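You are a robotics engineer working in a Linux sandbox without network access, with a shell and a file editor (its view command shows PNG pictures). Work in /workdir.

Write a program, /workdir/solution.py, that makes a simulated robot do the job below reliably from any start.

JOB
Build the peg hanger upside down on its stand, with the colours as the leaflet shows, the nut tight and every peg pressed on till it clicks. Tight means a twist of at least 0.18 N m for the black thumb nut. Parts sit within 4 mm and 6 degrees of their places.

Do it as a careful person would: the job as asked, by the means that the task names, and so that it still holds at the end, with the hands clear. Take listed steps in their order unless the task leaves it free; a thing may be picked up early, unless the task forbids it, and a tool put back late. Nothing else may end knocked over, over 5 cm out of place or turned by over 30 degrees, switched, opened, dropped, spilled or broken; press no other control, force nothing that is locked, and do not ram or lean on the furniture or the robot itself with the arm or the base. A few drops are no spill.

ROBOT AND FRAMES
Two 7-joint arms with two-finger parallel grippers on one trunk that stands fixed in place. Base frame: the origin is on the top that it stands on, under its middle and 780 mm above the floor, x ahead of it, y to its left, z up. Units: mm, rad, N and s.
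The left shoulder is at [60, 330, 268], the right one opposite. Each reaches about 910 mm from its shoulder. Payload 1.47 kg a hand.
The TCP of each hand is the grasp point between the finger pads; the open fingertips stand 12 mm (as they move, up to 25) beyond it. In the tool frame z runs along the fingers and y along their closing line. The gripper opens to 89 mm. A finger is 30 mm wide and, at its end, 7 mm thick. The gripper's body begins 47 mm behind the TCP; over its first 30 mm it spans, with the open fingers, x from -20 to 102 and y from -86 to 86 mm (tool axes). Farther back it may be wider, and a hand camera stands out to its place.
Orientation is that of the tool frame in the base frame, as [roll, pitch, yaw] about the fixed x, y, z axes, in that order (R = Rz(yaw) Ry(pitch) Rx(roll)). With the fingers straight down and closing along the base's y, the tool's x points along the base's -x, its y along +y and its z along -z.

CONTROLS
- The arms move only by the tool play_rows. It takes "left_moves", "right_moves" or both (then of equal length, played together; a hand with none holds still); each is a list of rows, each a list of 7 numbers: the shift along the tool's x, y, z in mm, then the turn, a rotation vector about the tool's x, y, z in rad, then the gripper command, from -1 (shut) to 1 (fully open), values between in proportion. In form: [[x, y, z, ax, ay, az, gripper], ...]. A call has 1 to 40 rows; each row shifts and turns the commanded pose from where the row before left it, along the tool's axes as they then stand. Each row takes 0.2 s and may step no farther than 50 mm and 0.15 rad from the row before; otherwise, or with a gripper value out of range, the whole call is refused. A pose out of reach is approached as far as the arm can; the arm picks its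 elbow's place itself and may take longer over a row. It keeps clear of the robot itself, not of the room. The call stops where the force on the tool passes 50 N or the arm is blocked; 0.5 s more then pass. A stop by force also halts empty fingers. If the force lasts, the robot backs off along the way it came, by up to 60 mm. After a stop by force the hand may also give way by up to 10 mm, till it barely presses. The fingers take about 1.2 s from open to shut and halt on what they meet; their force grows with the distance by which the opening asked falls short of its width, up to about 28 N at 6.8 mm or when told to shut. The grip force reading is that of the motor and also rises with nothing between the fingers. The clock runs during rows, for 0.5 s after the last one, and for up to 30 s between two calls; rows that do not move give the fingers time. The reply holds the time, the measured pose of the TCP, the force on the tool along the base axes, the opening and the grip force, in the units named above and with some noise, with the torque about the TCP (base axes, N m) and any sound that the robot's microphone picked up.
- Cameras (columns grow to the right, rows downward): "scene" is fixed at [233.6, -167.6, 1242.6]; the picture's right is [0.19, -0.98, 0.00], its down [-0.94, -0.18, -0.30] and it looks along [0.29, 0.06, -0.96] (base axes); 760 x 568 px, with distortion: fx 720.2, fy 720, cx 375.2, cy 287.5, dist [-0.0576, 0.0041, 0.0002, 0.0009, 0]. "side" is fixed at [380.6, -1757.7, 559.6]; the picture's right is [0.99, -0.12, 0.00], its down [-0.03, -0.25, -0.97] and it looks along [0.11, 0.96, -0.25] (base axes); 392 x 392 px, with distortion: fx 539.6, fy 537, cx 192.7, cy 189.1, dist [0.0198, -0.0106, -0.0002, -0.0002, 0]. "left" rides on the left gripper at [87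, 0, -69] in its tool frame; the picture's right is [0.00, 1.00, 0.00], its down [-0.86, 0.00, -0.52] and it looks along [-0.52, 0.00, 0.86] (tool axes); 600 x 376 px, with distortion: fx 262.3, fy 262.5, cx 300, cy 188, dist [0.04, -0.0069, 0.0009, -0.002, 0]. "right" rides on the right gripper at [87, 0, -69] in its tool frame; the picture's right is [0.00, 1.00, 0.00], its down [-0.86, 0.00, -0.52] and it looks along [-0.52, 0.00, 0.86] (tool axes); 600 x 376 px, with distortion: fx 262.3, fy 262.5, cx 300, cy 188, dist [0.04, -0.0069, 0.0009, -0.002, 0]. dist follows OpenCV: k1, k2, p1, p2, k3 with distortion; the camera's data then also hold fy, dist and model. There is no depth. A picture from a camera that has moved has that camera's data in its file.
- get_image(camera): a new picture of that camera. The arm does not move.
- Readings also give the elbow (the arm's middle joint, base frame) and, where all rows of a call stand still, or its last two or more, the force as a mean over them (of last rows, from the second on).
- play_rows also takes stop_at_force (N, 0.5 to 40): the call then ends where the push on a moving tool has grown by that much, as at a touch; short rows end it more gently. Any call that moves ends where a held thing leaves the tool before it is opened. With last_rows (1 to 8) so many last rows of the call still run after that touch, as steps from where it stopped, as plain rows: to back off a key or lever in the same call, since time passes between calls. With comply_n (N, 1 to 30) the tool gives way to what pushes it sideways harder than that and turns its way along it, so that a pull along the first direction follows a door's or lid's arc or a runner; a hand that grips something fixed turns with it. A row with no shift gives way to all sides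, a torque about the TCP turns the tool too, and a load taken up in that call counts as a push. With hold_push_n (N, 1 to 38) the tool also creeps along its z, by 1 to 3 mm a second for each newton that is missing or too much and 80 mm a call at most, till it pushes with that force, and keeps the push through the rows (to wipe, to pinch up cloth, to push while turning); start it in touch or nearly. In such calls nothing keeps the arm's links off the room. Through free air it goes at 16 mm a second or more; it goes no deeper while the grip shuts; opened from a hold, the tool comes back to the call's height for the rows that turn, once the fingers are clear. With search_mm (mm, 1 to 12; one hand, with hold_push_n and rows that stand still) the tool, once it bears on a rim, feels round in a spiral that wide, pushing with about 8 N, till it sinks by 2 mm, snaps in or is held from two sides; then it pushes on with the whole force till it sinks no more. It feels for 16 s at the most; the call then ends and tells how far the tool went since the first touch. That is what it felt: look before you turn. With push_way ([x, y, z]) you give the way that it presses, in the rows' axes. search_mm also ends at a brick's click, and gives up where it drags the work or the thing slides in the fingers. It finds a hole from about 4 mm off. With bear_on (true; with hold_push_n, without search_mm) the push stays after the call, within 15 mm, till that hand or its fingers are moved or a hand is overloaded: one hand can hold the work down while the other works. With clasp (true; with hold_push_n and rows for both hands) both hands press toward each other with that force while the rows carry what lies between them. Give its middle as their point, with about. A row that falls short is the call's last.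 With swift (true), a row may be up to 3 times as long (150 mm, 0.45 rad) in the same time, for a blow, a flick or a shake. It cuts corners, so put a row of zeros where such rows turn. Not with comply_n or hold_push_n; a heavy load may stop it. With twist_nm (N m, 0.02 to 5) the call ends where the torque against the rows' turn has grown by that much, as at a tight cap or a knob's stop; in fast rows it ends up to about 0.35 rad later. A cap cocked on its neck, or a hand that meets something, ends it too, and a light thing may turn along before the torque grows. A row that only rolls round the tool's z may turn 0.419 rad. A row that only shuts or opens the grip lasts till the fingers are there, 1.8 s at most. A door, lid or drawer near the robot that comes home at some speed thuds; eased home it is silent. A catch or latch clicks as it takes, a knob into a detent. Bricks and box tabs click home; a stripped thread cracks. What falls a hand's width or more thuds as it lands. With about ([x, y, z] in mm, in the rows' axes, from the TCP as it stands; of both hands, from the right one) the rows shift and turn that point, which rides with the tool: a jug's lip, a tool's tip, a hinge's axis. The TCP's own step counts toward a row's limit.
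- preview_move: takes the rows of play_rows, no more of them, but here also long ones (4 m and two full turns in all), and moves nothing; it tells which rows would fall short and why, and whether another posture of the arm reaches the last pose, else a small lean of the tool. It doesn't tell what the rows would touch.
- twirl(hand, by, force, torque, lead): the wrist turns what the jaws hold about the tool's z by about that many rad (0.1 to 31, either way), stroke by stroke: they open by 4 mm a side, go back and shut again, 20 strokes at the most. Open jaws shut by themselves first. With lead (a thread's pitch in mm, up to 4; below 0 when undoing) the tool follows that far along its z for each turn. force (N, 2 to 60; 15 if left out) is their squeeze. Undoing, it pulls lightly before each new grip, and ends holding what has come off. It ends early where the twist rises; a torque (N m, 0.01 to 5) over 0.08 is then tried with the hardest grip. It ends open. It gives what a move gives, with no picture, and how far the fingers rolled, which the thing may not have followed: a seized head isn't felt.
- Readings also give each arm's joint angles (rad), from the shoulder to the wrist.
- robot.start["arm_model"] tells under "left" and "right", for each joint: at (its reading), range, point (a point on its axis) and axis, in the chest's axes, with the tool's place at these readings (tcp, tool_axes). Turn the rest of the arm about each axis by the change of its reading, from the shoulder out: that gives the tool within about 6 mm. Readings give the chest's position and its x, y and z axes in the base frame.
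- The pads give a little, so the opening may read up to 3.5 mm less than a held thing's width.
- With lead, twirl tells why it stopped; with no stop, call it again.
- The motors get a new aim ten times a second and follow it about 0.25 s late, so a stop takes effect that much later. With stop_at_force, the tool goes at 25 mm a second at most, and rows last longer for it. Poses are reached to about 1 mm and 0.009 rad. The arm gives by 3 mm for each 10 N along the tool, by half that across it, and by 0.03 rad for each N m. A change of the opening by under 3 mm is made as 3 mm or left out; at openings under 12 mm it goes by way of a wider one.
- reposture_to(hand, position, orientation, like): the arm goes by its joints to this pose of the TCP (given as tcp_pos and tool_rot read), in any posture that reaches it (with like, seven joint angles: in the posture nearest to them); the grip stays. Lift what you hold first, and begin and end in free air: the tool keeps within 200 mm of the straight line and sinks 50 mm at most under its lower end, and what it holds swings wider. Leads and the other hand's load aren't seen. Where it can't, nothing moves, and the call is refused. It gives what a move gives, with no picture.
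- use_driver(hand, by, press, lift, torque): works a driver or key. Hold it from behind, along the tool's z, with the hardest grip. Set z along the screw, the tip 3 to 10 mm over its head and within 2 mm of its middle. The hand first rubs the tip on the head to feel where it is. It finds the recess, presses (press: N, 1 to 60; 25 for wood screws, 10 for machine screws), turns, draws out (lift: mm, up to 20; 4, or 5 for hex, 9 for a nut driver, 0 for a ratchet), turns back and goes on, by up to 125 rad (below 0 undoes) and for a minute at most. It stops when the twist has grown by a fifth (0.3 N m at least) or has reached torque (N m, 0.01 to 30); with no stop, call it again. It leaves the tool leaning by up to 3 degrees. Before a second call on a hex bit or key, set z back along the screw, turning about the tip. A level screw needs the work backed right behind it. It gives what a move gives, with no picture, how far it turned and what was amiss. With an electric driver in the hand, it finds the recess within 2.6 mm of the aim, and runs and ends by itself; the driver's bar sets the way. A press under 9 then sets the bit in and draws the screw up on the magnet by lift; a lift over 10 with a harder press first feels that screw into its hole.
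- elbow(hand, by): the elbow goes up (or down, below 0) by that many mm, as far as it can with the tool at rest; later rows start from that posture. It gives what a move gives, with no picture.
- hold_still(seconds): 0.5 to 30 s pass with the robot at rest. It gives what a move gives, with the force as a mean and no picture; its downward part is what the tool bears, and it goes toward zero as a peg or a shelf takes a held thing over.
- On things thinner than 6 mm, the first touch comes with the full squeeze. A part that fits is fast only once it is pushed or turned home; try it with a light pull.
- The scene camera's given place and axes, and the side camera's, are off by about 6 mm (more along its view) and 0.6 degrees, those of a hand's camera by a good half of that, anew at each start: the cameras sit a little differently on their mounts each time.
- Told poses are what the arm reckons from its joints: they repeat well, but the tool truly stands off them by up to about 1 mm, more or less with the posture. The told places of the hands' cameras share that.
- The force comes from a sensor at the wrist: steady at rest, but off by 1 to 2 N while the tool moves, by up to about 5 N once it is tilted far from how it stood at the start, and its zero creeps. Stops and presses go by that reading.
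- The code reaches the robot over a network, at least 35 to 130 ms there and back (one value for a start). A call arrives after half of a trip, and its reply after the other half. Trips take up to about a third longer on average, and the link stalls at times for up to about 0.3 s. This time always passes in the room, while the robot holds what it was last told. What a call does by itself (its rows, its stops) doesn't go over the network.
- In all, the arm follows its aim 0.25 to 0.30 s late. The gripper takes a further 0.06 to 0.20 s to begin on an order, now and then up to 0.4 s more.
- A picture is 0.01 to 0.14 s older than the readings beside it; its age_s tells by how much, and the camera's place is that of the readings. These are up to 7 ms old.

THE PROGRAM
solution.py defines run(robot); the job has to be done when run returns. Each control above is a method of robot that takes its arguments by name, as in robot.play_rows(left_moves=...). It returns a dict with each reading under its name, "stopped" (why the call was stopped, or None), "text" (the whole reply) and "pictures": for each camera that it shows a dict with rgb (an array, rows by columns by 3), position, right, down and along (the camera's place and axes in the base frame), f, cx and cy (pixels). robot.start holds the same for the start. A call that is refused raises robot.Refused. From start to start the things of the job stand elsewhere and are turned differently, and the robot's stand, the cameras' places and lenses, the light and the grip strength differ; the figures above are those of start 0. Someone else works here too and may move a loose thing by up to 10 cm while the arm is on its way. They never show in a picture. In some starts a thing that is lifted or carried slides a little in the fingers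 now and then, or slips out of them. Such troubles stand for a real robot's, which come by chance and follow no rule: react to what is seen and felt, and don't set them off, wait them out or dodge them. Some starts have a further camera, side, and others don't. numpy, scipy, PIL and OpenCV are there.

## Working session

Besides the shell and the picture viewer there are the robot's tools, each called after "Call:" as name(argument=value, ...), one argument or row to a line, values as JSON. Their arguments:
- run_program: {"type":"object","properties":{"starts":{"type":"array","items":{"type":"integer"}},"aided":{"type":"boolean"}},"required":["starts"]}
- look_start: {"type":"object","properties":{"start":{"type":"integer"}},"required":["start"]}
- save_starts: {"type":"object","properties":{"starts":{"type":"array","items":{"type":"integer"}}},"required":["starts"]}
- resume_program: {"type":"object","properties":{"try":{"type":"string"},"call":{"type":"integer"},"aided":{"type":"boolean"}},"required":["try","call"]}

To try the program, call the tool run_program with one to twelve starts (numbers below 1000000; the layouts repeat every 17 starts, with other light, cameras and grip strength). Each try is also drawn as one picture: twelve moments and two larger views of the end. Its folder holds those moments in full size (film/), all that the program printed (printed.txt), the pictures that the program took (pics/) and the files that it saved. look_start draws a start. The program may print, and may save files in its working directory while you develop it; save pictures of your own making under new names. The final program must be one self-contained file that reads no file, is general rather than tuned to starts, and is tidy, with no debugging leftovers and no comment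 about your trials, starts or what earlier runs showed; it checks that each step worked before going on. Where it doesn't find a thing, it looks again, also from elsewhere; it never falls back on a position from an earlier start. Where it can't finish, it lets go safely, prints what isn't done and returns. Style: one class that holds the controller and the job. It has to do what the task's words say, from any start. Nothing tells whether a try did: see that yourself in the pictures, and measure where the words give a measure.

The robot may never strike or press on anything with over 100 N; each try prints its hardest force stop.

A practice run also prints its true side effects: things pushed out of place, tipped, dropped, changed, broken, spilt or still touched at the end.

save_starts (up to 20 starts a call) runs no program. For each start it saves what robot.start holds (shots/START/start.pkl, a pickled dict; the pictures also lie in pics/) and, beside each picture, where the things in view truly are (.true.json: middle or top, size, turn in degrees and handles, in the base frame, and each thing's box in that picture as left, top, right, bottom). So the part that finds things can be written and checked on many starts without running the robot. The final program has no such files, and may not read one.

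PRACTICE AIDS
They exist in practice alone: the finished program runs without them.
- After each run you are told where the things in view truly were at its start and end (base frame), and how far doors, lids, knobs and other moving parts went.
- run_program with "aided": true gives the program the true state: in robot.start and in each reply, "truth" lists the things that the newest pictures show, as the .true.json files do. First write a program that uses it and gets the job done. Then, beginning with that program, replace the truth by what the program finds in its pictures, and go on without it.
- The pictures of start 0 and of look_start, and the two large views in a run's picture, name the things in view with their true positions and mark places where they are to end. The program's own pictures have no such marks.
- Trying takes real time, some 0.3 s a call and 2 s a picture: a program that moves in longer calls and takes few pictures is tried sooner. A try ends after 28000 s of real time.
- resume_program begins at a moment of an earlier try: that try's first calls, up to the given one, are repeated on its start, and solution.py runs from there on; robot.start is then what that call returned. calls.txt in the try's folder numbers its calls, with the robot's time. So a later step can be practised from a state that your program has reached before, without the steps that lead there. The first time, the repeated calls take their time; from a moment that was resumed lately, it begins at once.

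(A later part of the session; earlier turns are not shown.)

```bash
cd /workdir; ls; ls dev; cat dev/a_head.py
```

```text
dev
pics
runs
shots
solution.py
start0
a_head.py
b_see.py
ba.py
base.py
cal_all.py
cams4.pkl
colours.pkl
core.py
crops.py
data.py
fix.pkl
kin.py
mounts.pkl
o1.txt
o2.txt
off.py
p.sh
t1.py
t2.py
t3.py
util.py
v1.py
"""Builds the peg hanger upside down on its stand, with the right hand and its camera.

Poses are 4 x 4 matrices in the base frame; lengths are in mm, angles in rad, forces in N.
Each part is a few convex shapes whose outlines are fitted to the edges in the pictures,
and a few boxes that keep the hand clear of it.
"""
import itertools
from types import SimpleNamespace

import cv2
import numpy as np
from scipy.spatial.transform import Rotation

X, Y, Z = np.eye(3)
DEGREE = np.pi / 180
QUARTER = np.pi / 2
inverse, norm = np.linalg.inv, np.linalg.norm


def frame(position=(0, 0, 0), turn=(0, 0, 0)):
    """A pose from a position and a rotation vector."""
    pose = np.eye(4)
    pose[:3, :3] = cv2.Rodrigues(np.array(turn, float))[0]
    pose[:3, 3] = position
    return pose


def spin(angle):
    return frame(turn=angle * Z)


def shifted(pose, shift):
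    return frame(shift) @ pose


def carry(pose, points):
    return np.asarray(points, float) @ pose[:3, :3].T + pose[:3, 3]


def turn_of(pose):
    return Rotation.from_matrix(pose[:3, :3]).as_rotvec()


def apart(first, second):
    return norm(first[:3, 3] - second[:3, 3])


def unit(vectors):
    return vectors / (norm(vectors, axis=-1, keepdims=True) + 1e-12)


def ramp(value, low, high):
    return np.clip((value - low) / (high - low), 0, 1)


def heading(vector):
    return np.arctan2(vector[1], vector[0])


def wrap(angle, period=2 * np.pi):
    return (angle + period / 2) % period - period / 2


def pointing_down(yaw, pitch=0.0):
    """A tool with its x toward yaw and its fingers leaning that way by pitch."""
    return spin(yaw) @ frame(turn=np.pi * X) @ frame(turn=pitch * Y)


def block(xs, ys, zs, yaw=0.0):
    """The corners of a box."""
    return carry(spin(yaw), list(itertools.product(xs, ys, zs)))


def drum(radius, zs, x=0.0, y=0.0):
    """Points on the rims of an upright cylinder."""
    angles = np.linspace(0, 2 * np.pi, 48, endpoint=False)
    return np.array([(x + radius * np.cos(a), y + radius * np.sin(a), z) for z in zs for a in angles])


def drum_blocks(radius, zs):
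    return [block((-radius, radius), (-0.42 * radius, 0.42 * radius), zs, k * QUARTER / 2) for k in range(4)]


def solids(blocks):
    """Boxes as their centres, unit axes and half sizes."""
    corners = np.reshape(blocks, (-1, 8, 3))
    edges = corners[:, [4, 2, 1]] - corners[:, :1]
    return corners.mean(1), unit(edges), norm(edges, axis=2) / 2


def gap(first, second):
    """A lower bound of the distance between two sets of boxes, below 0 where they overlap."""
    (centre_a, axes_a, half_a), (centre_b, axes_b, half_b) = solids(first), solids(second)
    near = norm(centre_a[:, None] - centre_b, axis=2) - norm(half_a, axis=1)[:, None] - norm(half_b, axis=1)
    a, b = np.nonzero(near < 50)
    crossed = np.cross(axes_a[a, :, None], axes_b[b, None]).reshape(-1, 9, 3)
    ways = np.concatenate([axes_a[a], axes_b[b], unit(crossed + 1e-6 * axes_a[a, :1])], axis=1)
    spans = np.concatenate([axes_a[a] * half_a[a, :, None], axes_b[b] * half_b[b, :, None]], axis=1)
    between = abs(ways @ (centre_b[b] - centre_a[a])[..., None])[..., 0]
    return (between - abs(ways @ spans.transpose(0, 2, 1)).sum(2)).max(1).min(initial=50.0)


def hidden(eye, points, blocks, margin=1.5):
    """Which points lie behind one of the boxes, seen from the eye."""
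    result, rays = np.zeros(len(points), bool), (points - eye).T
    for centre, axes, half in zip(*solids(blocks)):
        start, way = (axes @ (eye - centre))[:, None], axes @ rays + 1e-9
        first, second = ((side * (half[:, None] + margin) - start) / way for side in (-1, 1))
        enter, leave = np.minimum(first, second).max(0), np.maximum(first, second).min(0)
        result |= (enter < leave) & (enter < 1) & (leave > 0)
    return result


def fingertip(opening):
    """How far the fingers stand beyond the TCP."""
    return np.interp(opening, (0, 14, 26, 40, 60, 66, 89), (24.3, 25.2, 25.0, 24.2, 21.2, 19.5, 12.2))


def finger_blocks(opening, tip=None):
    tip, inner = tip or fingertip(opening), opening / 2
    knuckle = np.interp(opening, (0, 26, 40, 66, 89), (50, 61, 67, 76, 83))
    back = np.interp(opening, (0, 26, 40, 66, 89), (38, 43, 48, 56, 66))
    root = fingertip(opening)
    return [block(xs, (side * inner, side * outer), zs) for side in (-1, 1) for xs, outer, zs in (
        ((-15, 15), inner + 7, (root - 11, tip)),
        ((-15, 15), inner + 13, (root - 38, tip - 11)),
        ((-15, 15), inner + 18, (-80, tip - 36)),
        ((-9, 9), (inner + 22 + knuckle) / 2, (-80, root - 48)),
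        ((-9, 9), knuckle, (-120, 12 - back)))]


def greyness(red, blue, far, near):
    return ramp(np.hypot(red + 0.17, blue - 0.33), far, near)


def share_of_peak(values):
    return values / (values.max(1, keepdims=True) + 0.03)


# How much a pixel belongs to a colour, from its log ratios red/green and blue/green and its
# log brightness, each taken against the board's wood. The last three compare along a line.
COLOURS = {
    'wood': lambda r, b, v: ramp(np.hypot(r, 0.7 * b), 0.16, 0.07),
    'green': lambda r, b, v: ramp(-r - 0.7 * np.maximum(b, 0), 0.1, 0.5),
    'yellow': lambda r, b, v: ramp(-b, 0.1, 0.5),
    'blue': lambda r, b, v: ramp(b, 0.42, 0.65),
    'red': lambda r, b, v: ramp(r, 0.4, 0.7),
    'brown': lambda r, b, v: ramp(4 * r - 0.6 * v, 0.1, 1.0),
    'pale': lambda r, b, v: ramp(v + np.minimum(r, 0), -0.4, 0.3),
    'paper': lambda r, b, v: ramp(np.hypot(r + 0.12, b - 0.23), 0.2, 0.07) * ramp(v, -0.6, -0.2),
    'grey': lambda r, b, v: greyness(r, b, 0.34, 0.06),
    'plain grey': lambda r, b, v: greyness(r, b, 0.18, 0.07) * ramp(v, -0.9, -0.55),
    'black': lambda r, b, v: np.maximum(greyness(r, b, 0.2, 0.04), ramp(v, -0.8, -1.4)),
    'lit grey': lambda r, b, v: share_of_peak(greyness(r, b, 0.34, 0.06) * np.exp(v)),
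    'light': lambda r, b, v: ramp(v - v.max(1, keepdims=True), -0.5, 0),
    'dark': lambda r, b, v: ramp(v - v.min(1, keepdims=True), 0.7, 0),
}

# The hand's body, its rear box, the camera with its strut, and the wrist, in the tool frame.
HAND = [block((-23, 31), (-51, 51), (-150, -45)), block((-58, 0), (-21, 21), (-150, -80)),
        block((72, 110), (-14, 14), (-150, -62)), block((0, 80), (-14, 14), (-150, -88)),
        block((-45, 45), (-45, 45), (-300, -120))]
# The arm's span to its wrist; the wrist lies this far behind the TCP and this far aside.
ARM_SPAN, WRIST_BEHIND, WRIST_ASIDE = 632, 247, 76

# The stand's frame lies in the middle of the hub's plate, with its x along the board.
STAND_HEIGHT, BOARD_THICKNESS = 80, 9
BOARD_X, BOARD_Y = (-370, 370), (-180, 140)
STAND = [block((-40, 40), (-40, 40), (-STAND_HEIGHT, -8))] + [
    block((108, 128), (-14, 14), (-STAND_HEIGHT, 0), (k + 0.5) * QUARTER) for k in range(4)]
STAND_OUTLINES = [(shape, 'brown') for shape in STAND] + [
    (drum(2.4, (-5, -2), 35.8 * np.cos(a), 35.8 * np.sin(a)), 'pale')
    for a in np.radians([22.5, -22.5, 90, -90, 157.5, -157.5])]

# The hub's frame has its x toward a pin. Heights are those of a part's underside over the plate.
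PIN_RADIUS, ARM_HOLE, ARM_STUDS = 21, -59, (-5, 53)
DISC_HEIGHT, NUT_HEIGHT, THREAD_START, STEM_HEIGHT, STUD_HEIGHT, THREAD_PITCH = 12, 20, 28, 35, 8, 1.25
HUB = drum_blocks(32, (-8, 5)) + [block((-4, 4), (-4, 4), (0, STEM_HEIGHT + STUD_HEIGHT))]
HUB_RIM = [(drum(32, (-8, 0)), 'green')]
HUB_OUTLINES = HUB_RIM + [(block((18.5, 29.8), (8 * side, 10 * side), (4.2, 4.21), k * QUARTER), 'light')
                          for k in range(4) for side in (-1, 1)]

# The leaflet's frame lies in the middle of its foot, with its y up the sheet.
LEAFLET_WIDTH, LEAFLET_LENGTH, LEAFLET_SLOPE = 420, 297, 58.4 * DEGREE
SHEET = block((-LEAFLET_WIDTH / 2, LEAFLET_WIDTH / 2), (0, LEAFLET_LENGTH), (-3, 0))
LEAFLET_PROP = carry(frame(turn=-LEAFLET_SLOPE * X), block((-210, 210), (165, 260), (0, 260)))

# A part's frame lies in the middle of its underside. It is looked for by its colour at the
# given heights, in a footprint of half length, half width and corner radius.
PEG_COLOURS = ('red', 'yellow', 'blue')
PEG_SHAPE = np.vstack([drum(5.3, (0,))] + [block((-half, half), (-6, 6), (z,))
                                           for half, z in ((7.5, 12), (6.5, 50), (3, 60))])
PARTS = {
    'arm': SimpleNamespace(
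        size=(135, 14, 12), colour='plain grey', heights=(10,), footprint=(67.5, 7, 0),
        blocks=[block((-67.5, 67.5), (-7, 7), (0, 12))]
        + [block((x - 2.3, x + 2.3), (-2.3, 2.3), (12, 20)) for x in ARM_STUDS],
        rough=[(block((-67.5, 67.5), (-7, 7), (0, 12)), 'grey')],
        fine=[(block((-67.05, 67.05), (-6.55, 6.55), (12, 12.01)), 'lit grey'), (drum(3, (12,), ARM_HOLE), 'dark')]
        + [(drum(2.2, (12, 18), x), 'dark') for x in ARM_STUDS]),
    'disc': SimpleNamespace(
        size=(56, 56, 8), colour='green', heights=(6,), footprint=(28, 28, 28), blocks=drum_blocks(28, (0, 8)),
        rough=[(drum(27.8, (0, 8)), 'green')], fine=[(drum(27.8, (0, 8)), 'green'), (drum(5.2, (8,)), None)]),
    'nut': SimpleNamespace(
        size=(28, 28, 13), colour='black', heights=(8,), footprint=(14, 14, 14), blocks=drum_blocks(14, (0, 13)),
        rough=[(drum(14, (0, 13)), 'black')], fine=[(drum(14, (0, 13)), 'black'), (drum(4.2, (13,)), 'dark')]),
    **{colour: SimpleNamespace(
        size=(15, 12, 60), colour=colour, heights=(12, 30, 48), footprint=(7, 7, 7),
        blocks=[block((-7.5, 7.5), (-6.5, 6.5), (0, 60))], rough=[(PEG_SHAPE, colour)], fine=[(PEG_SHAPE, colour)])
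       for colour in PEG_COLOURS},
}


class PegHangerBuilder:
    def __init__(self, robot):
        self.robot, self.reading = robot, robot.start
        self.aim, self.opening = self.tool, self.width
        self.shoulder = np.add(robot.start['arm_model']['right']['point'][0], robot.start['chest position'])
        self.camera_in_tool = inverse(self.tool) @ self.told_pose(robot.start['pictures']['right'])
        self.mount_error = np.eye(4)
        self.wood = {}
        self.stand = self.hub = self.leaflet = self.held = None
        self.loose, self.built = [], []

    @property
    def tool(self):
        turn = Rotation.from_euler('xyz', self.reading['right_tool_rot']).as_rotvec()
        return frame(self.reading['right_tcp_pos'], turn)

    @property
    def width(self):
        return self.reading['right_grip_width']

    @property
    def force(self):
        return np.array(self.reading['right_ft_force'], float)

    @property
    def board(self):
        return self.stand @ frame(-STAND_HEIGHT * Z)
```

```bash
cd /workdir; cat dev/b_see.py
```

```text
    # Pictures

    @staticmethod
    def told_pose(picture):
        pose = frame(picture['position'])
        left, _, right = np.linalg.svd(np.array([picture[axis] for axis in ('right', 'down', 'along')]).T)
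        pose[:3, :3] = left @ right
        return pose

    def take_view(self, camera='right'):
        """A new picture, with its colours measured against the board's wood."""
        picture = self.robot.get_image(camera=camera)['pictures'][camera]
        rgb = np.asarray(picture['rgb'], np.float32)
        red, green, blue = cv2.split(np.log(cv2.GaussianBlur(rgb, (0, 0), 0.7) + 8))
        tone = cv2.merge([red - green, blue - green, green])
        if camera not in self.wood:
            wood, pixels = np.float32([0.16, -0.3, 5.0]), tone[::4, ::4].reshape(-1, 3)
            for radius in (0.15, 0.1, 0.06, 0.06):
                near = (norm(pixels[:, :2] - wood[:2], axis=1) < radius) & (pixels[:, 2] > 4.3)
                wood = np.median(pixels[near], axis=0) if near.any() else wood
            self.wood[camera] = wood
        pose, riding = self.told_pose(picture), camera == 'right'
        tool = pose @ inverse(self.camera_in_tool)
        return SimpleNamespace(
            pose=pose, riding=riding, tool=tool, rgb=rgb, tone=tone - self.wood[camera],
            focus=np.array([picture['f'], picture.get('fy', picture['f'])]),
            centre=np.array([picture['cx'], picture['cy']]), lens=picture.get('dist', (0, 0, 0, 0)),
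            fingers=list(carry(tool, finger_blocks(self.width))) if riding else [])

    def camera(self, view, mount_error=None):
        if not view.riding:
            return view.pose
        return view.pose @ (self.mount_error if mount_error is None else mount_error)

    def project(self, view, points, mount_error=None):
        camera = self.camera(view, mount_error)
        local = (points - camera[:3, 3]) @ camera[:3, :3]
        x, y = np.moveaxis(local[..., :2] / np.maximum(local[..., 2:], 1.0), -1, 0)
        k1, k2, p1, p2 = view.lens[:4]
        square = np.minimum(x * x + y * y, 3.0)
        gain = 1 + k1 * square + k2 * square ** 2 + 2 * p1 * y + 2 * p2 * x
        return np.stack([x * gain + p2 * square, y * gain + p1 * square], -1) * view.focus + view.centre

    @staticmethod
    def sample(image, pixels):
        columns, rows = np.moveaxis(np.clip(pixels, -10, 5000).astype(np.float32), -1, 0)
        return cv2.remap(image, columns, rows, cv2.INTER_LINEAR, borderMode=cv2.BORDER_REPLICATE)

    def in_sight(self, view, points, blocks=()):
        pixels = self.project(view, points)
        seen = ((pixels > 4) & (pixels < np.array(view.rgb.shape[1::-1]) - 5)).all(1)
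        seen[seen] = ~hidden(self.camera(view)[:3, 3], points[seen], view.fingers + list(blocks))
        return seen

    def paint(self, views, points, colour, blocks=()):
        """How much each point of a grid shows the colour, and whether any view sees it."""
        total, weights = np.zeros((2,) + points.shape[:2], np.float32)
        for view in views:
            seen = self.in_sight(view, points.reshape(-1, 3), blocks).reshape(points.shape[:2])
            weight = seen * (300 / norm(points - view.pose[:3, 3], axis=2)) ** 3
            total += weight * COLOURS[colour](*cv2.split(self.sample(view.tone, self.project(view, points))))
            weights += weight
        return total / (weights + 1e-9), weights > 0

    def search(self, views, plane, xs, ys, colour, footprint, heights=(0,), yaws=(0,), blocks=(), step=2.0):
        """Places on a plane where the colour fills the footprint but not its surroundings, best first."""
        x, y = np.meshgrid(np.arange(*xs, step), np.arange(*ys, step))
        layers = [self.paint(views, carry(plane, np.dstack([x, y, np.full_like(x, z)])), colour, blocks)
                  for z in heights]
        seen = np.any([layer[1] for layer in layers], axis=0).astype(np.float32)
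        shown = np.min([np.where(layer[1], layer[0], 1) for layer in layers], axis=0) * seen
        length, width, radius = footprint
        span = np.arange(-((length + 6 * step) // step), (length + 6 * step) // step + 1) * step
        offsets = np.dstack(np.meshgrid(span, span))
        scores = []
        for yaw in yaws:
            beyond = abs(offsets @ spin(yaw)[:2, :2]) - (length - radius, width - radius)
            distance = norm(np.maximum(beyond, 0), axis=2) + np.minimum(beyond.max(2), 0) - radius
            (inside, inside_seen), (around, around_seen) = (
                [cv2.filter2D(image, -1, np.float32(mask / mask.sum()), borderType=cv2.BORDER_CONSTANT)
                 for image in (shown, seen)]
                for mask in (distance < -step / 2, (distance > 2 * step) & (distance < 5 * step)))
            scores.append(inside / np.maximum(inside_seen, 0.7) - around / np.maximum(around_seen, 0.3))
        best, yaw_index = np.max(scores, axis=0), np.argmax(scores, axis=0)
        places = []
        while len(places) < 12 and best.max() > 0.25:
            at = np.unravel_index(best.argmax(), best.shape)
            place = frame((x[at], y[at], 0), yaws[yaw_index[at]] * Z)
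            places.append(plane @ place)
            local = abs(carry(inverse(place), np.dstack([x, y, 0 * x])))
            best[(local[..., 0] < length + 8) & (local[..., 1] < width + 5)] = 0
        return places

    def outline(self, view, pose, shape, blocks):
        """The points in sight on a convex shape's outline, with their pixels and outward normals."""
        local = carry(inverse(self.camera(view)) @ pose, shape)
        if local[:, 2].min() < 15:
            return None
        flat = np.float32(local[:, :2] / local[:, 2:] * view.focus)
        ring = cv2.convexHull(flat, returnPoints=False)[:, 0]
        ring = np.append(ring, ring[0])
        along = np.append(0, np.cumsum(norm(np.diff(flat[ring], axis=0), axis=1)))
        stops = np.linspace(0, along[-1], int(np.clip(along[-1] / 3, 10, 160)), endpoint=False)
        before, points, after = (
            np.stack([np.interp((stops + shift) % along[-1], along, axis) for axis in shape[ring].T], 1)
            for shift in (-1.5, 0, 1.5))
        first, pixels, last = (self.project(view, carry(pose, row)) for row in (before, points, after))
        keep = (unit(pixels - first) * unit(last - pixels)).sum(1) > 0.75
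        keep &= self.in_sight(view, carry(pose, points), blocks)
        return (points[keep], pixels[keep], unit(last - first)[keep, ::-1] * (1, -1)) if keep.any() else None

    def edges(self, view, pixels, normals, colour, reach):
        """Where on each normal the edge of that colour lies, and how clear it is."""
        steps = np.arange(-reach - 3, reach + 3.1, 0.5)
        line = pixels[:, None] + normals[:, None] * steps[:, None]
        aside = (normals[:, ::-1] * (1, -1))[:, None]
        rgb, tone = (sum(self.sample(image, line + k * aside) for k in (-1, 0, 1)) / 3
                     for image in (view.rgb, view.tone))
        logs = np.log(rgb + 12)
        score = ramp(norm(logs[:, 4:-8] - logs[:, 8:-4], axis=2), 0.02, 0.8) ** 0.7
        if colour:
            share = COLOURS[colour](*cv2.split(tone))
            inner, outer = (share[:, :-12] + share[:, 3:-9]) / 2, (share[:, 9:-3] + share[:, 12:]) / 2
            score = 0.7 * (inner - outer) + 0.4 * score * inner * (inner > outer)
        best = (score * (1 - 0.4 * (steps[6:-6] / reach) ** 2)).argmax(1)
        rows = np.arange(len(best))
        light = (rgb[rows[:, None], best[:, None] + np.arange(2, 11)] / 100) ** 2
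        slope = np.einsum('nkc,nc->nk', np.diff(light, axis=1), light[:, -1] - light[:, 0])
        slope = np.maximum(slope - 0.4 * slope.max(1, keepdims=True), 0) + 1e-9
        offsets = steps[best + 6] + slope @ np.arange(-1.75, 2, 0.5) / slope.sum(1)
        return pixels + normals * offsets[:, None], ramp(score[rows, best], 0.12, 0.4)

    def align(self, views, outlines, pose, spread, reaches=(8, 5, 3, 2), blocks=(), calibrate=False):
        """Move a body until its outlines lie on the edges in the views.

        spread is how far each of its shifts and turns may be off, reaches how many pixels each round
        looks for edges. With calibrate, the error of the hand camera's mount is fitted as well.
        The result tells which share of the outlines was confirmed, in all and shape by shape.
        """
        edge_blur, mount_spread = 0.4, (6, 6, 6, 0.012, 0.012, 0.012) if calibrate else ()
        spread = np.concatenate([spread, mount_spread, [edge_blur]])
        state, fit = np.zeros(len(spread)), SimpleNamespace(pose=pose, support=0.0, count=0, shares={})

        def poses(values):
            values = values * spread
            return pose @ frame(values[:3], values[3:6]), (
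                frame(values[6:9], values[9:12]) if calibrate else self.mount_error)

        def misses(values):
            body, mount_error = poses(values)
            return edge_blur * values[-1] + np.concatenate([
                ((self.project(view, carry(body, points), mount_error) - found) * normals).sum(1)
                for view, points, found, normals in matches])

        for reach in reaches:
            matches, clarity, owners = [], [], []
            for view, (index, (shape, colour)) in itertools.product(views, enumerate(outlines)):
                line = self.outline(view, fit.pose, shape, blocks)
                if line:
                    points, pixels, normals = line
                    found, clear = self.edges(view, pixels, normals, colour, reach)
                    matches.append((view, points, found, normals))
                    clarity += list(clear)
                    owners += [index] * len(clear)
            if not matches:
                break
            miss, clarity, change = misses(state), np.array(clarity), np.zeros(len(state))
            slopes = np.stack([misses(state + 1e-3 * step) - miss for step in np.eye(len(state))], 1) * 1e3
            for scale in np.geomspace(reach, max(0.2 * reach, 0.8), 6):
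                weighted = slopes.T * 0.3 * clarity / (1 + ((miss + slopes @ change) / scale) ** 2) ** 2
                change = -np.linalg.solve(weighted @ slopes + np.eye(len(state)), weighted @ miss + state)
            state += change
            fit.pose, self.mount_error = poses(state)
            good = (abs(miss + slopes @ change) < 1.3) & (clarity > 0.3)
            fit.support, fit.count = good.mean(), good.sum()
            fit.shares = {index: good[np.equal(owners, index)].mean() for index in set(owners)}
        return fit

    # Finding things

    def fixed_blocks(self):
        """The stand, the leaflet and what is built so far."""
        blocks = list(carry(self.stand, STAND)) + list(carry(self.hub, HUB))
        if self.leaflet is not None:
            blocks += list(carry(self.leaflet, [SHEET, LEAFLET_PROP]))
        return blocks + self.blocks_of(self.built)

    @staticmethod
    def blocks_of(parts):
        return [corners for part in parts for corners in carry(part.pose, PARTS[part.name].blocks)]

    def guess_stands(self, views):
        """Green discs of the hub's size with a wooden board round them, best first."""
        plate_level = frame((STAND_HEIGHT + BOARD_THICKNESS) * Z)
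        x, y = np.meshgrid(np.arange(BOARD_X[0] - 35, BOARD_X[1] + 36, 10.0),
                           np.arange(BOARD_Y[0] - 35, BOARD_Y[1] + 36, 10.0))
        on_board = (x > BOARD_X[0]) & (x < BOARD_X[1]) & (y > BOARD_Y[0]) & (y < BOARD_Y[1])
        grid, guesses = np.dstack([x, y, np.full_like(x, -STAND_HEIGHT)]), []

        def board_score(pose):
            wood = self.paint(views, carry(pose, grid), 'wood')[0]
            return wood[on_board].mean() - wood[~on_board].mean()

        for place in self.search(views, plate_level, (100, 900), (-700, 700), 'green', (32, 32, 32), step=3.0)[:6]:
            for step, count in ((6 * DEGREE, 30), (DEGREE, 4)):
                place = max((place @ spin(k * step) for k in range(-count, count + 1)), key=board_score)
            guesses.append(place)
        return [place for place in sorted(guesses, key=board_score, reverse=True) if board_score(place) > 0.2]

    def calibrate(self, views):
        """Fit the stand's place and the camera's mount together; True if the stand is confirmed."""
        rim = self.align(views, HUB_RIM, self.stand, (20, 20, 1, 0, 0, 0), (30, 15, 8, 3), calibrate=True)
        fit = self.align(views, STAND_OUTLINES, rim.pose, (20, 20, 2, 0, 0, 0.1), (14, 8, 5, 3, 2), calibrate=True)
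        self.stand, self.hub = fit.pose, fit.pose @ frame(0.5 * Z, QUARTER / 2 * Z)
        return fit.support > 0.55 and self.measure_hub(views)

    def measure_hub(self, views, blocks=()):
        """The hub has some play in its stand, so it is measured anew by its rim and ribs."""
        blocks = self.blocks_of(self.built) + list(blocks)
        rim = self.align(views, HUB_RIM, self.hub, (1.5, 1.5, 0, 0, 0, 0), (5, 3), blocks)
        fit = self.align(views, HUB_OUTLINES, rim.pose, (1, 1, 0, 0, 0, 0.03), (3, 2, 2), blocks)
        if fit.support > 0.5 and fit.count > 25:
            self.hub = fit.pose
        return self.hub is fit.pose

    def find_leaflet(self, views):
        """Its foot is where paper meets the board; the sheet's outline gives the rest."""
        blocks, half = list(carry(self.stand, STAND)), LEAFLET_WIDTH / 2
        fits = []
        for place in self.search(views, self.board, (-450, 450), (20, 260), 'paper', (half, 30, 0),
                                 yaws=np.radians(np.arange(-20, 21, 2)), blocks=blocks, step=4.0)[:4]:
            guess = place @ frame(-30 * Y, LEAFLET_SLOPE * X)
            fits.append(self.align(views, [(SHEET, 'paper')], guess, (20, 10, 10, 0.05, 0.02, 0.05),
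                                   (25, 15, 8, 4, 3), blocks))
        best = max(fits, key=lambda fit: fit.count, default=None)
        if best and best.support > 0.4:
            self.leaflet = best.pose
        return self.leaflet is not None

    def read_leaflet(self, views):
        """The peg colours from the middle outward, by their spread in the picture of the finished hanger."""
        x, y = np.meshgrid(np.arange(-66, 66, 0.7), np.arange(12, 98, 0.7))
        points, blocks = carry(self.leaflet, np.dstack([x, y, 0 * x])), list(carry(self.stand, STAND))
        hues, votes = {'red': 0, 'yellow': -62, 'blue': 118}, []
        for view in views:
            seen = self.in_sight(view, points.reshape(-1, 3), blocks).reshape(x.shape)
            if seen.mean() < 0.7:
                continue
            tone = self.sample(view.tone, self.project(view, points))
            red, blue, _ = cv2.split(tone - np.median(tone[seen], axis=0))
            inked = seen & (np.hypot(red, blue) > 0.22)
            spreads = {}
            for colour, hue in hues.items():
                match = inked & (abs(wrap(np.arctan2(blue, red) - hue * DEGREE)) < 22 * DEGREE)
                match = cv2.erode(np.uint8(match), np.ones((3, 3))) > 0
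                if match.sum() > 10:
                    spreads[colour] = np.ptp(np.percentile(x[match], (3, 97)))
            if len(spreads) == len(hues) and np.diff(sorted(spreads.values())).min() > 15:
                votes.append(tuple(sorted(spreads, key=spreads.get)))
        return max(votes, key=votes.count, default=None)

    def ground_under(self, pose):
        """The height of the board or, beside it, of the table."""
        x, y, _ = carry(inverse(self.board), pose[:3, 3])
        on_board = BOARD_X[0] < x < BOARD_X[1] and BOARD_Y[0] < y < BOARD_Y[1]
        return self.board[2, 3] - (0 if on_board else BOARD_THICKNESS)

    def examine(self, name, guess, views, blocks):
        """The part near the guess, lying level or propped on an edge; None if it is not there."""
        model, fits = PARTS[name], []
        yaws, yaw_spread = {'arm': ((0, np.pi), 0.1), 'disc': ((0,), 0), 'nut': ((0,), 0)}.get(name, ((0,), 0.3))
        tip = (0.05, 0.2) if name == 'arm' else (0.2, 0.2)
        free = self.align(views, model.rough, guess, (6, 6, 6, *tip, yaw_spread), (10, 7, 5, 3), blocks)
        if free.support < 0.4:
            return None
        level = frame((*free.pose[:2, 3], self.ground_under(free.pose)), heading(free.pose[:, 0]) * Z)
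        for pose, spread, bonus in ((level, (3, 3, 0.7, 0, 0, yaw_spread), 0.06),
                                    (free.pose, (3, 3, 3, 0.2, 0.2, yaw_spread), 0)):
            for yaw in yaws:
                fit = self.align(views, model.fine, pose @ spin(yaw), spread, (5, 4, 3, 2, 2), blocks)
                fit.score = (fit.support + np.mean(list(fit.shares.values()) or [0])) / 2 + bonus
                fits.append(fit)
            best = max(fits, key=lambda fit: fit.score)
            if best.score > 1:
                break
        if best.score > 0.65 and best.count > 25:
            return SimpleNamespace(name=name, pose=best.pose, score=best.score, fit=best)
        return None

    def find(self, name, views, near=None):
        """Note the loose parts of that name that the views show, and forget those that are gone."""
        model, found = PARTS[name], []
        blocks = self.fixed_blocks() + self.blocks_of(part for part in self.loose if part.name != name)
        xs, ys = np.add(BOARD_X, (-110, 110)), np.add(BOARD_Y, (-50, 110))
        if near is not None:
            xs, ys = (value + np.array([-190, 190]) for value in carry(inverse(self.board), near[:3, 3])[:2])
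        yaws = np.radians(np.arange(0, 180, 4)) if name == 'arm' else (0,)

        def showing(pose):
            close = sorted(views, key=lambda view: apart(view.pose, pose))
            return [view for view in close if self.in_sight(view, carry(pose, [10 * Z]), blocks)[0]][:4]

        guesses = self.search(views, self.board, xs, ys, model.colour, model.footprint, model.heights, yaws, blocks)
        parts = [self.examine(name, guess, showing(guess), blocks) for guess in guesses]
        for part in sorted(filter(None, parts), key=lambda part: -part.score):
            if not found or gap(self.blocks_of([part]), self.blocks_of(found)) > -4:
                found.append(part)
        self.loose = [part for part in self.loose if part.name != name or not showing(part.pose)] + found
```

```bash
cd /workdir; cat dev/base.py; cat dev/off.py; cat dev/data.py; cat dev/p.sh; cat solution.py | head -80
```

```text
import numpy as np, pickle
from scipy.spatial.transform import Rotation as Rot
def att(yaw,tilt=0,toward=0):
    """degrees; the fingers point `tilt` off straight down toward azimuth `toward`"""
    a=np.radians(toward)
    return (Rot.from_rotvec(np.radians(tilt)*np.array([np.sin(a),-np.cos(a),0]))*Rot.from_euler('xyz',[np.pi,0,np.radians(yaw)])).as_matrix()
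def split(R):
    z=R[:,2];ax=np.cross([0,0,-1.],z);s=np.linalg.norm(ax)
    tv=ax/s*np.arctan2(s,-z[2]) if s>1e-9 else np.zeros(3)
    x=Rot.from_rotvec(-tv).apply(R[:,0])
    return tv,np.arctan2(x[1],x[0])
class B:
    def __init__(s,robot):
        s.r=robot;s.st=robot.start;s.g={h:np.clip(s.st[h+'_grip_width']/44.5-1,-1,1) for h in('left','right')};s.log=[];s.cmd={}
    def pose(s,h): return np.array(s.st[h+'_tcp_pos']),Rot.from_euler('xyz',s.st[h+'_tool_rot']).as_matrix()
    def aim(s,h):
        c=s.cmd.get(h);m=s.pose(h)
        return c if c is not None and np.linalg.norm(c[0]-m[0])<3 else m
    def true(s,name): return [t for t in s.st['truth'] if name in t['name']]
    def extra(s): return ' | '.join(l for l in s.st['text'].split('\n') if not any(l.startswith(k) for k in('time','left_','right_','chest','right joints','left joints')))
    def call(s,f,**k):
        s.st=getattr(s.r,f)(**k);return s.st
    def show(s,h,tag=''):
        t=s.st;print(tag,'t',t['time'],'p',t[h+'_tcp_pos'],'F',t[h+'_ft_force'],'w',t[h+'_grip_width'],t[h+'_grasp_force'],'j7',t[h+'_joint angles'][6],s.extra().replace('the force on the tool changed by as much as was asked; the commanded pose now lies on the row\'s line, as far along as the tool got','touch'))
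    def go(s,h,p,R=None,step=40,hold=0,quiet=False,**k):
        p0,R0=s.aim(h);p=np.array(p,float);R=R0 if R is None else R
        sh=np.array([60,330 if h=='left' else -330])
        az0=np.arctan2(*(p0[:2]-sh)[::-1]);az1=np.arctan2(*(p[:2]-sh)[::-1])
        t0,y0=split(R0);t1,y1=split(R)
        w=lambda a,c:c+(a-c+np.pi)%(2*np.pi)-np.pi
        y0=w(y0,az0+(1 if h=='left' else -1)*s.st[h+'_joint angles'][6]);y1=w(y1,az1+(0.2 if h=='right' else 0))
        n=int(np.ceil(max(np.linalg.norm(p-p0)/step,(abs(y1-y0)+np.linalg.norm(t1-t0))/0.14,1)))
        rows=[];pp,Rp=p0,R0
        for i in range(1,n+1):
            u=i/n;pn=p0+u*(p-p0)
            Rn=(Rot.from_rotvec(t0+u*(t1-t0))*Rot.from_euler('xyz',[np.pi,0,y0+u*(y1-y0)])).as_matrix()
            rows.append([*(Rp.T@(pn-pp)),*Rot.from_matrix(Rp.T@Rn).as_rotvec(),s.g[h]]);pp,Rp=pn,Rn
        rows+=[[0]*6+[s.g[h]]]*hold
        rows=[[float(v) for v in r] for r in rows]
        for i in range(0,len(rows),40):
            s.call('play_rows',**{h+'_moves':rows[i:i+40]},**k)
            if s.st['stopped']: break
        s.cmd[h]=None if s.st['stopped'] or 'hold_push_n' in k else (p,R)
        if not quiet: s.show(h,'go %s'%np.round(p,1).tolist())
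    def grip(s,h,w):
        s.g[h]=float(np.clip(w/44.5-1,-1,1))
        s.call('play_rows',**{h+'_moves':[[0]*6+[s.g[h]]]});s.show(h,'grip %s'%w)
    def pic(s,c,tag=''):
        r=s.r.get_image(camera=c);P=r['pictures'][c]
        s.log.append({**s.st,**r,'cam':c,'tag':tag});s.last=r;s.st={**s.st,'truth':r.get('truth',[])};return P
    def cam_at(s,h,target,dist,R):
        """tool position which puts target on the camera's axis"""
        return np.array(target,float)-R@(np.array([87,0,-69.])+dist*np.array([-0.5175,0,0.8557]))
from data import *
import time,sys
exec(open('a_head.py').read()+open('b_see.py').read())
class Fake:
    def __init__(s,k): s.start=start(k)
    def get_image(s,camera): return {'pictures':{camera:s.pic}}
def views(b,L):
    o=[]
    for l in L:
        b.robot.pic=l['pictures'][l['cam']];o.append(b.take_view(l['cam']))
    return o
def setup(k):
    L=log(k);b=PegHangerBuilder(Fake(k));g=b.guess_stands(views(b,L[:1]))
    V=views(b,[L[4]]+[l for l in L if l['cam']=='right'])[1:]
    b.stand=g[0];ok=b.calibrate(V[1:10])
    T=list({(t['name'],tuple(t['centre'])):t for l in L for t in l['truth']}.values())
    return b,V,T,g,ok
if __name__=='__main__':
  for k in eval(sys.argv[1]):
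    t0=time.time();b,V,T,g,ok=setup(k);S=V[:11]
    print(k,[(x[:2,3].round().tolist(),round(heading(x[:,0])/DEGREE)) for x in g],ok,b.stand[:3,3],'hub %.2f'%(heading(b.hub[:,0])/DEGREE),end=' ')
    lf=b.find_leaflet(S);rel=inverse(b.board)@b.leaflet if lf else np.eye(4)
    print('leaf',rel[:3,3].round(),Rotation.from_matrix(rel[:3,:3]).as_euler('xyz',degrees=True).round(1),b.read_leaflet(S) if lf else None,'%.1fs'%(time.time()-t0))
    for n in PARTS:
        b.find(n,S);tt=[t for t in T if n+' ' in t['name']+' '];o=[]
        for p in b.loose:
            if p.name!=n: continue
            c=carry(p.pose,[0,0,10 if n=='arm' else PARTS[n].size[2]/2]);t=min(tt,key=lambda t:norm(t['centre']-c))
            e=norm(t['centre']-c);dy=wrap(heading(p.pose[:,0])/DEGREE-t['yaw'],360 if n=='arm' else 180) if n not in('nut','disc') else 0
            tl=np.arccos(p.pose[2,2])/DEGREE
            o.append(('%.2f'%p.score)+('!!e%.0f,y%.0f,t%.0f/%s,n%d'%(e,dy,tl,t['tilt'],p.fit.count) if e>2.5 or abs(dy)>(2 if n=='arm' else 7) or abs(tl-t['tilt'])>3 else ''))
        print('  ',n,*o,'MISSING' if len(o)<{'arm':4,'yellow':4,'blue':4}.get(n,1) else '',end='')
    print('  %.1fs'%(time.time()-t0))
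import sys; sys.path.insert(0,'/workdir/dev')
from util import *
np.set_printoptions(precision=2,suppress=True,linewidth=170)
def log(k): return pickle.load(open('/workdir/runs/%s_start%d/log.pkl'%('010' if k<9 else '011',k),'rb'))
def start(k): return pickle.load(open('/workdir/shots/%d/start.pkl'%k,'rb'))
def pic(l):
    c=dict(l['pictures'][l['cam']])
    for k in ('position','right','down','along','dist'): c[k]=np.array(c[k],float)
    return c
#!/bin/bash
d=$(ls -d /workdir/runs/* | tail -1); echo $d; cat $d/printed.txt | cut -c1-${1:-200}
import numpy as np, pickle
from scipy.spatial.transform import Rotation as Rot
def att(yaw,tilt=0,toward=0):
    """degrees; the fingers point `tilt` off straight down toward azimuth `toward`"""
    a=np.radians(toward)
    return (Rot.from_rotvec(np.radians(tilt)*np.array([np.sin(a),-np.cos(a),0]))*Rot.from_euler('xyz',[np.pi,0,np.radians(yaw)])).as_matrix()
def split(R):
    z=R[:,2];ax=np.cross([0,0,-1.],z);s=np.linalg.norm(ax)
    tv=ax/s*np.arctan2(s,-z[2]) if s>1e-9 else np.zeros(3)
    x=Rot.from_rotvec(-tv).apply(R[:,0])
    return tv,np.arctan2(x[1],x[0])
class B:
    def __init__(s,robot):
        s.r=robot;s.st=robot.start;s.g={h:np.clip(s.st[h+'_grip_width']/44.5-1,-1,1) for h in('left','right')};s.log=[];s.cmd={}
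    def pose(s,h): return np.array(s.st[h+'_tcp_pos']),Rot.from_euler('xyz',s.st[h+'_tool_rot']).as_matrix()
    def aim(s,h):
        c=s.cmd.get(h);m=s.pose(h)
        return c if c is not None and np.linalg.norm(c[0]-m[0])<3 else m
    def true(s,name): return [t for t in s.st['truth'] if name in t['name']]
    def extra(s): return ' | '.join(l for l in s.st['text'].split('\n') if not any(l.startswith(k) for k in('time','left_','right_','chest','right joints','left joints')))
    def call(s,f,**k):
        s.st=getattr(s.r,f)(**k);return s.st
    def show(s,h,tag=''):
        t=s.st;print(tag,'t',t['time'],'p',t[h+'_tcp_pos'],'F',t[h+'_ft_force'],'w',t[h+'_grip_width'],t[h+'_grasp_force'],'j7',t[h+'_joint angles'][6],s.extra().replace('the force on the tool changed by as much as was asked; the commanded pose now lies on the row\'s line, as far along as the tool got','touch'))
    def go(s,h,p,R=None,step=40,hold=0,quiet=False,**k):
        p0,R0=s.aim(h);p=np.array(p,float);R=R0 if R is None else R
        sh=np.array([60,330 if h=='left' else -330])
        az0=np.arctan2(*(p0[:2]-sh)[::-1]);az1=np.arctan2(*(p[:2]-sh)[::-1])
        t0,y0=split(R0);t1,y1=split(R)
        w=lambda a,c:c+(a-c+np.pi)%(2*np.pi)-np.pi
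        y0=w(y0,az0+(1 if h=='left' else -1)*s.st[h+'_joint angles'][6]);y1=w(y1,az1+(0.2 if h=='right' else 0))
        n=int(np.ceil(max(np.linalg.norm(p-p0)/step,(abs(y1-y0)+np.linalg.norm(t1-t0))/0.14,1)))
        rows=[];pp,Rp=p0,R0
        for i in range(1,n+1):
            u=i/n;pn=p0+u*(p-p0)
            Rn=(Rot.from_rotvec(t0+u*(t1-t0))*Rot.from_euler('xyz',[np.pi,0,y0+u*(y1-y0)])).as_matrix()
            rows.append([*(Rp.T@(pn-pp)),*Rot.from_matrix(Rp.T@Rn).as_rotvec(),s.g[h]]);pp,Rp=pn,Rn
        rows+=[[0]*6+[s.g[h]]]*hold
        rows=[[float(v) for v in r] for r in rows]
        for i in range(0,len(rows),40):
            s.call('play_rows',**{h+'_moves':rows[i:i+40]},**k)
            if s.st['stopped']: break
        s.cmd[h]=None if s.st['stopped'] or 'hold_push_n' in k else (p,R)
        if not quiet: s.show(h,'go %s'%np.round(p,1).tolist())
    def grip(s,h,w):
        s.g[h]=float(np.clip(w/44.5-1,-1,1))
        s.call('play_rows',**{h+'_moves':[[0]*6+[s.g[h]]]});s.show(h,'grip %s'%w)
    def pic(s,c,tag=''):
        r=s.r.get_image(camera=c);P=r['pictures'][c]
        s.log.append({**s.st,**r,'cam':c,'tag':tag});s.last=r;s.st={**s.st,'truth':r.get('truth',[])};return P
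    def cam_at(s,h,target,dist,R):
        """tool position which puts target on the camera's axis"""
        return np.array(target,float)-R@(np.array([87,0,-69.])+dist*np.array([-0.5175,0,0.8557]))
def run(robot):
    b=B(robot);h='right'
    def prev(p,R,like=None):
        p0,R0=b.pose(h);rows=[[*(R0.T@(np.array(p)-p0)),*Rot.from_matrix(R0.T@R).as_rotvec(),1]]
        r=robot.preview_move(right_moves=[[float(v) for v in x] for x in rows]);print(p,{k:v for k,v in r.items() if k not in('truth','pictures')})
    def el(tag): print(tag,b.st['time'],b.st['right_joint angles'],b.st['right_elbow'],b.st['right_tcp_pos'],b.extra())
    el('start');b.call('elbow',hand=h,by=200);el('elbow')
    b.go(h,[400,-250,230],att(0),quiet=True);el('go');b.call('elbow',hand=h,by=200);el('elbow')
    prev([400,-250,35],att(0));prev([247,-303,35],att(0));prev([247,-303,35],att(0,20,180));prev([247,-303,35],att(90));prev([774,117,68],att(45,10,45));prev([774,117,68],att(45,35,45))
    b.go(h,[490,-38,230],att(45),quiet=True);el('hub')
    prev([490,95,162],att(-90));prev([490,95,162],att(90,20,90));prev([590,132,68],att(45,5,45))
    b.go(h,[560,-38,230],att(180),quiet=True);el('180')
    b.go(h,[490,30,230],att(-90),quiet=True);el('-90')
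    b.go(h,[260,-300,200],att(0),quiet=True);el('near')
    b.go(h,[700,60,200],att(45,25,45),quiet=True);el('far');b.call('elbow',hand=h,by=200);el('elbow')
    b.go(h,[490,-38,230],att(45),quiet=True);el('hub')
    print(b.st['left_tcp_pos'])
```

View /workdir/start0/pics/000_scene.png

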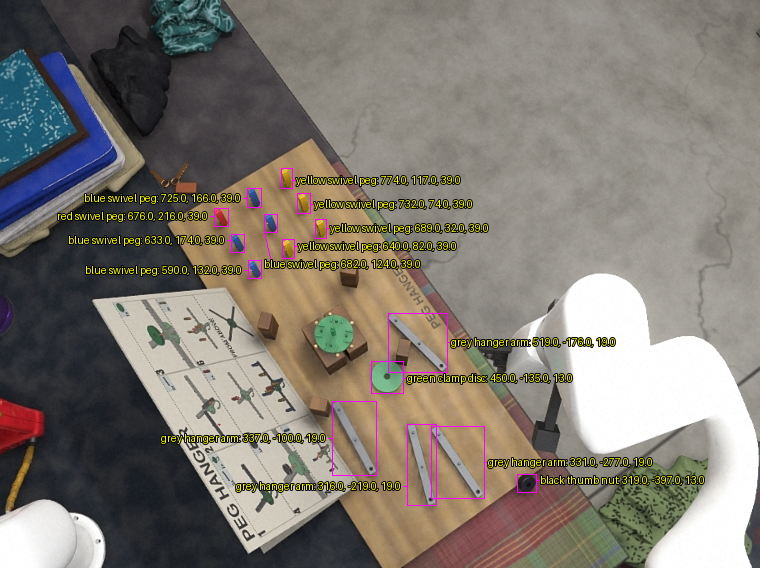

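```bash
cd /workdir; ls runs; ls runs/008_start9 runs/009_start9 runs/012_start13; ls shots; ls pics
```

```text
002_start9
003_start0
004_start0
005_start0
006_start0
007_start0
008_start9
009_start9
010_start0
010_start1
010_start2
010_start3
010_start4
010_start5
010_start6
010_start7
010_start8
011_start10
011_start11
011_start12
011_start13
011_start14
011_start15
011_start16
011_start9
012_start13
runs/008_start9:
calls.txt
film
film.png
log.pkl
pics
printed.txt
solution.py

runs/009_start9:
calls.txt
film
film.png
log.pkl
pics
printed.txt
solution.py

runs/012_start13:
calls.txt
film
film.png
pics
printed.txt
solution.py
0
1
10
11
12
13
14
15
16
2
3
4
5
6
7
8
9
a1.png
a2.png
a3.png
a4.png
a5.png
b1.png
b2.png
c1.png
c2.png
c2_a.png
c2_b.png
c2_c.png
c2_d.png
c2_e.png
c2_f.png
c2_g.png
c2_h.png
c2_i.png
c2_j.png
c2_k.png
c2_l.png
c3.png
m0.png
m1.png
m2.png
m3.png
m4.png
z.png
```

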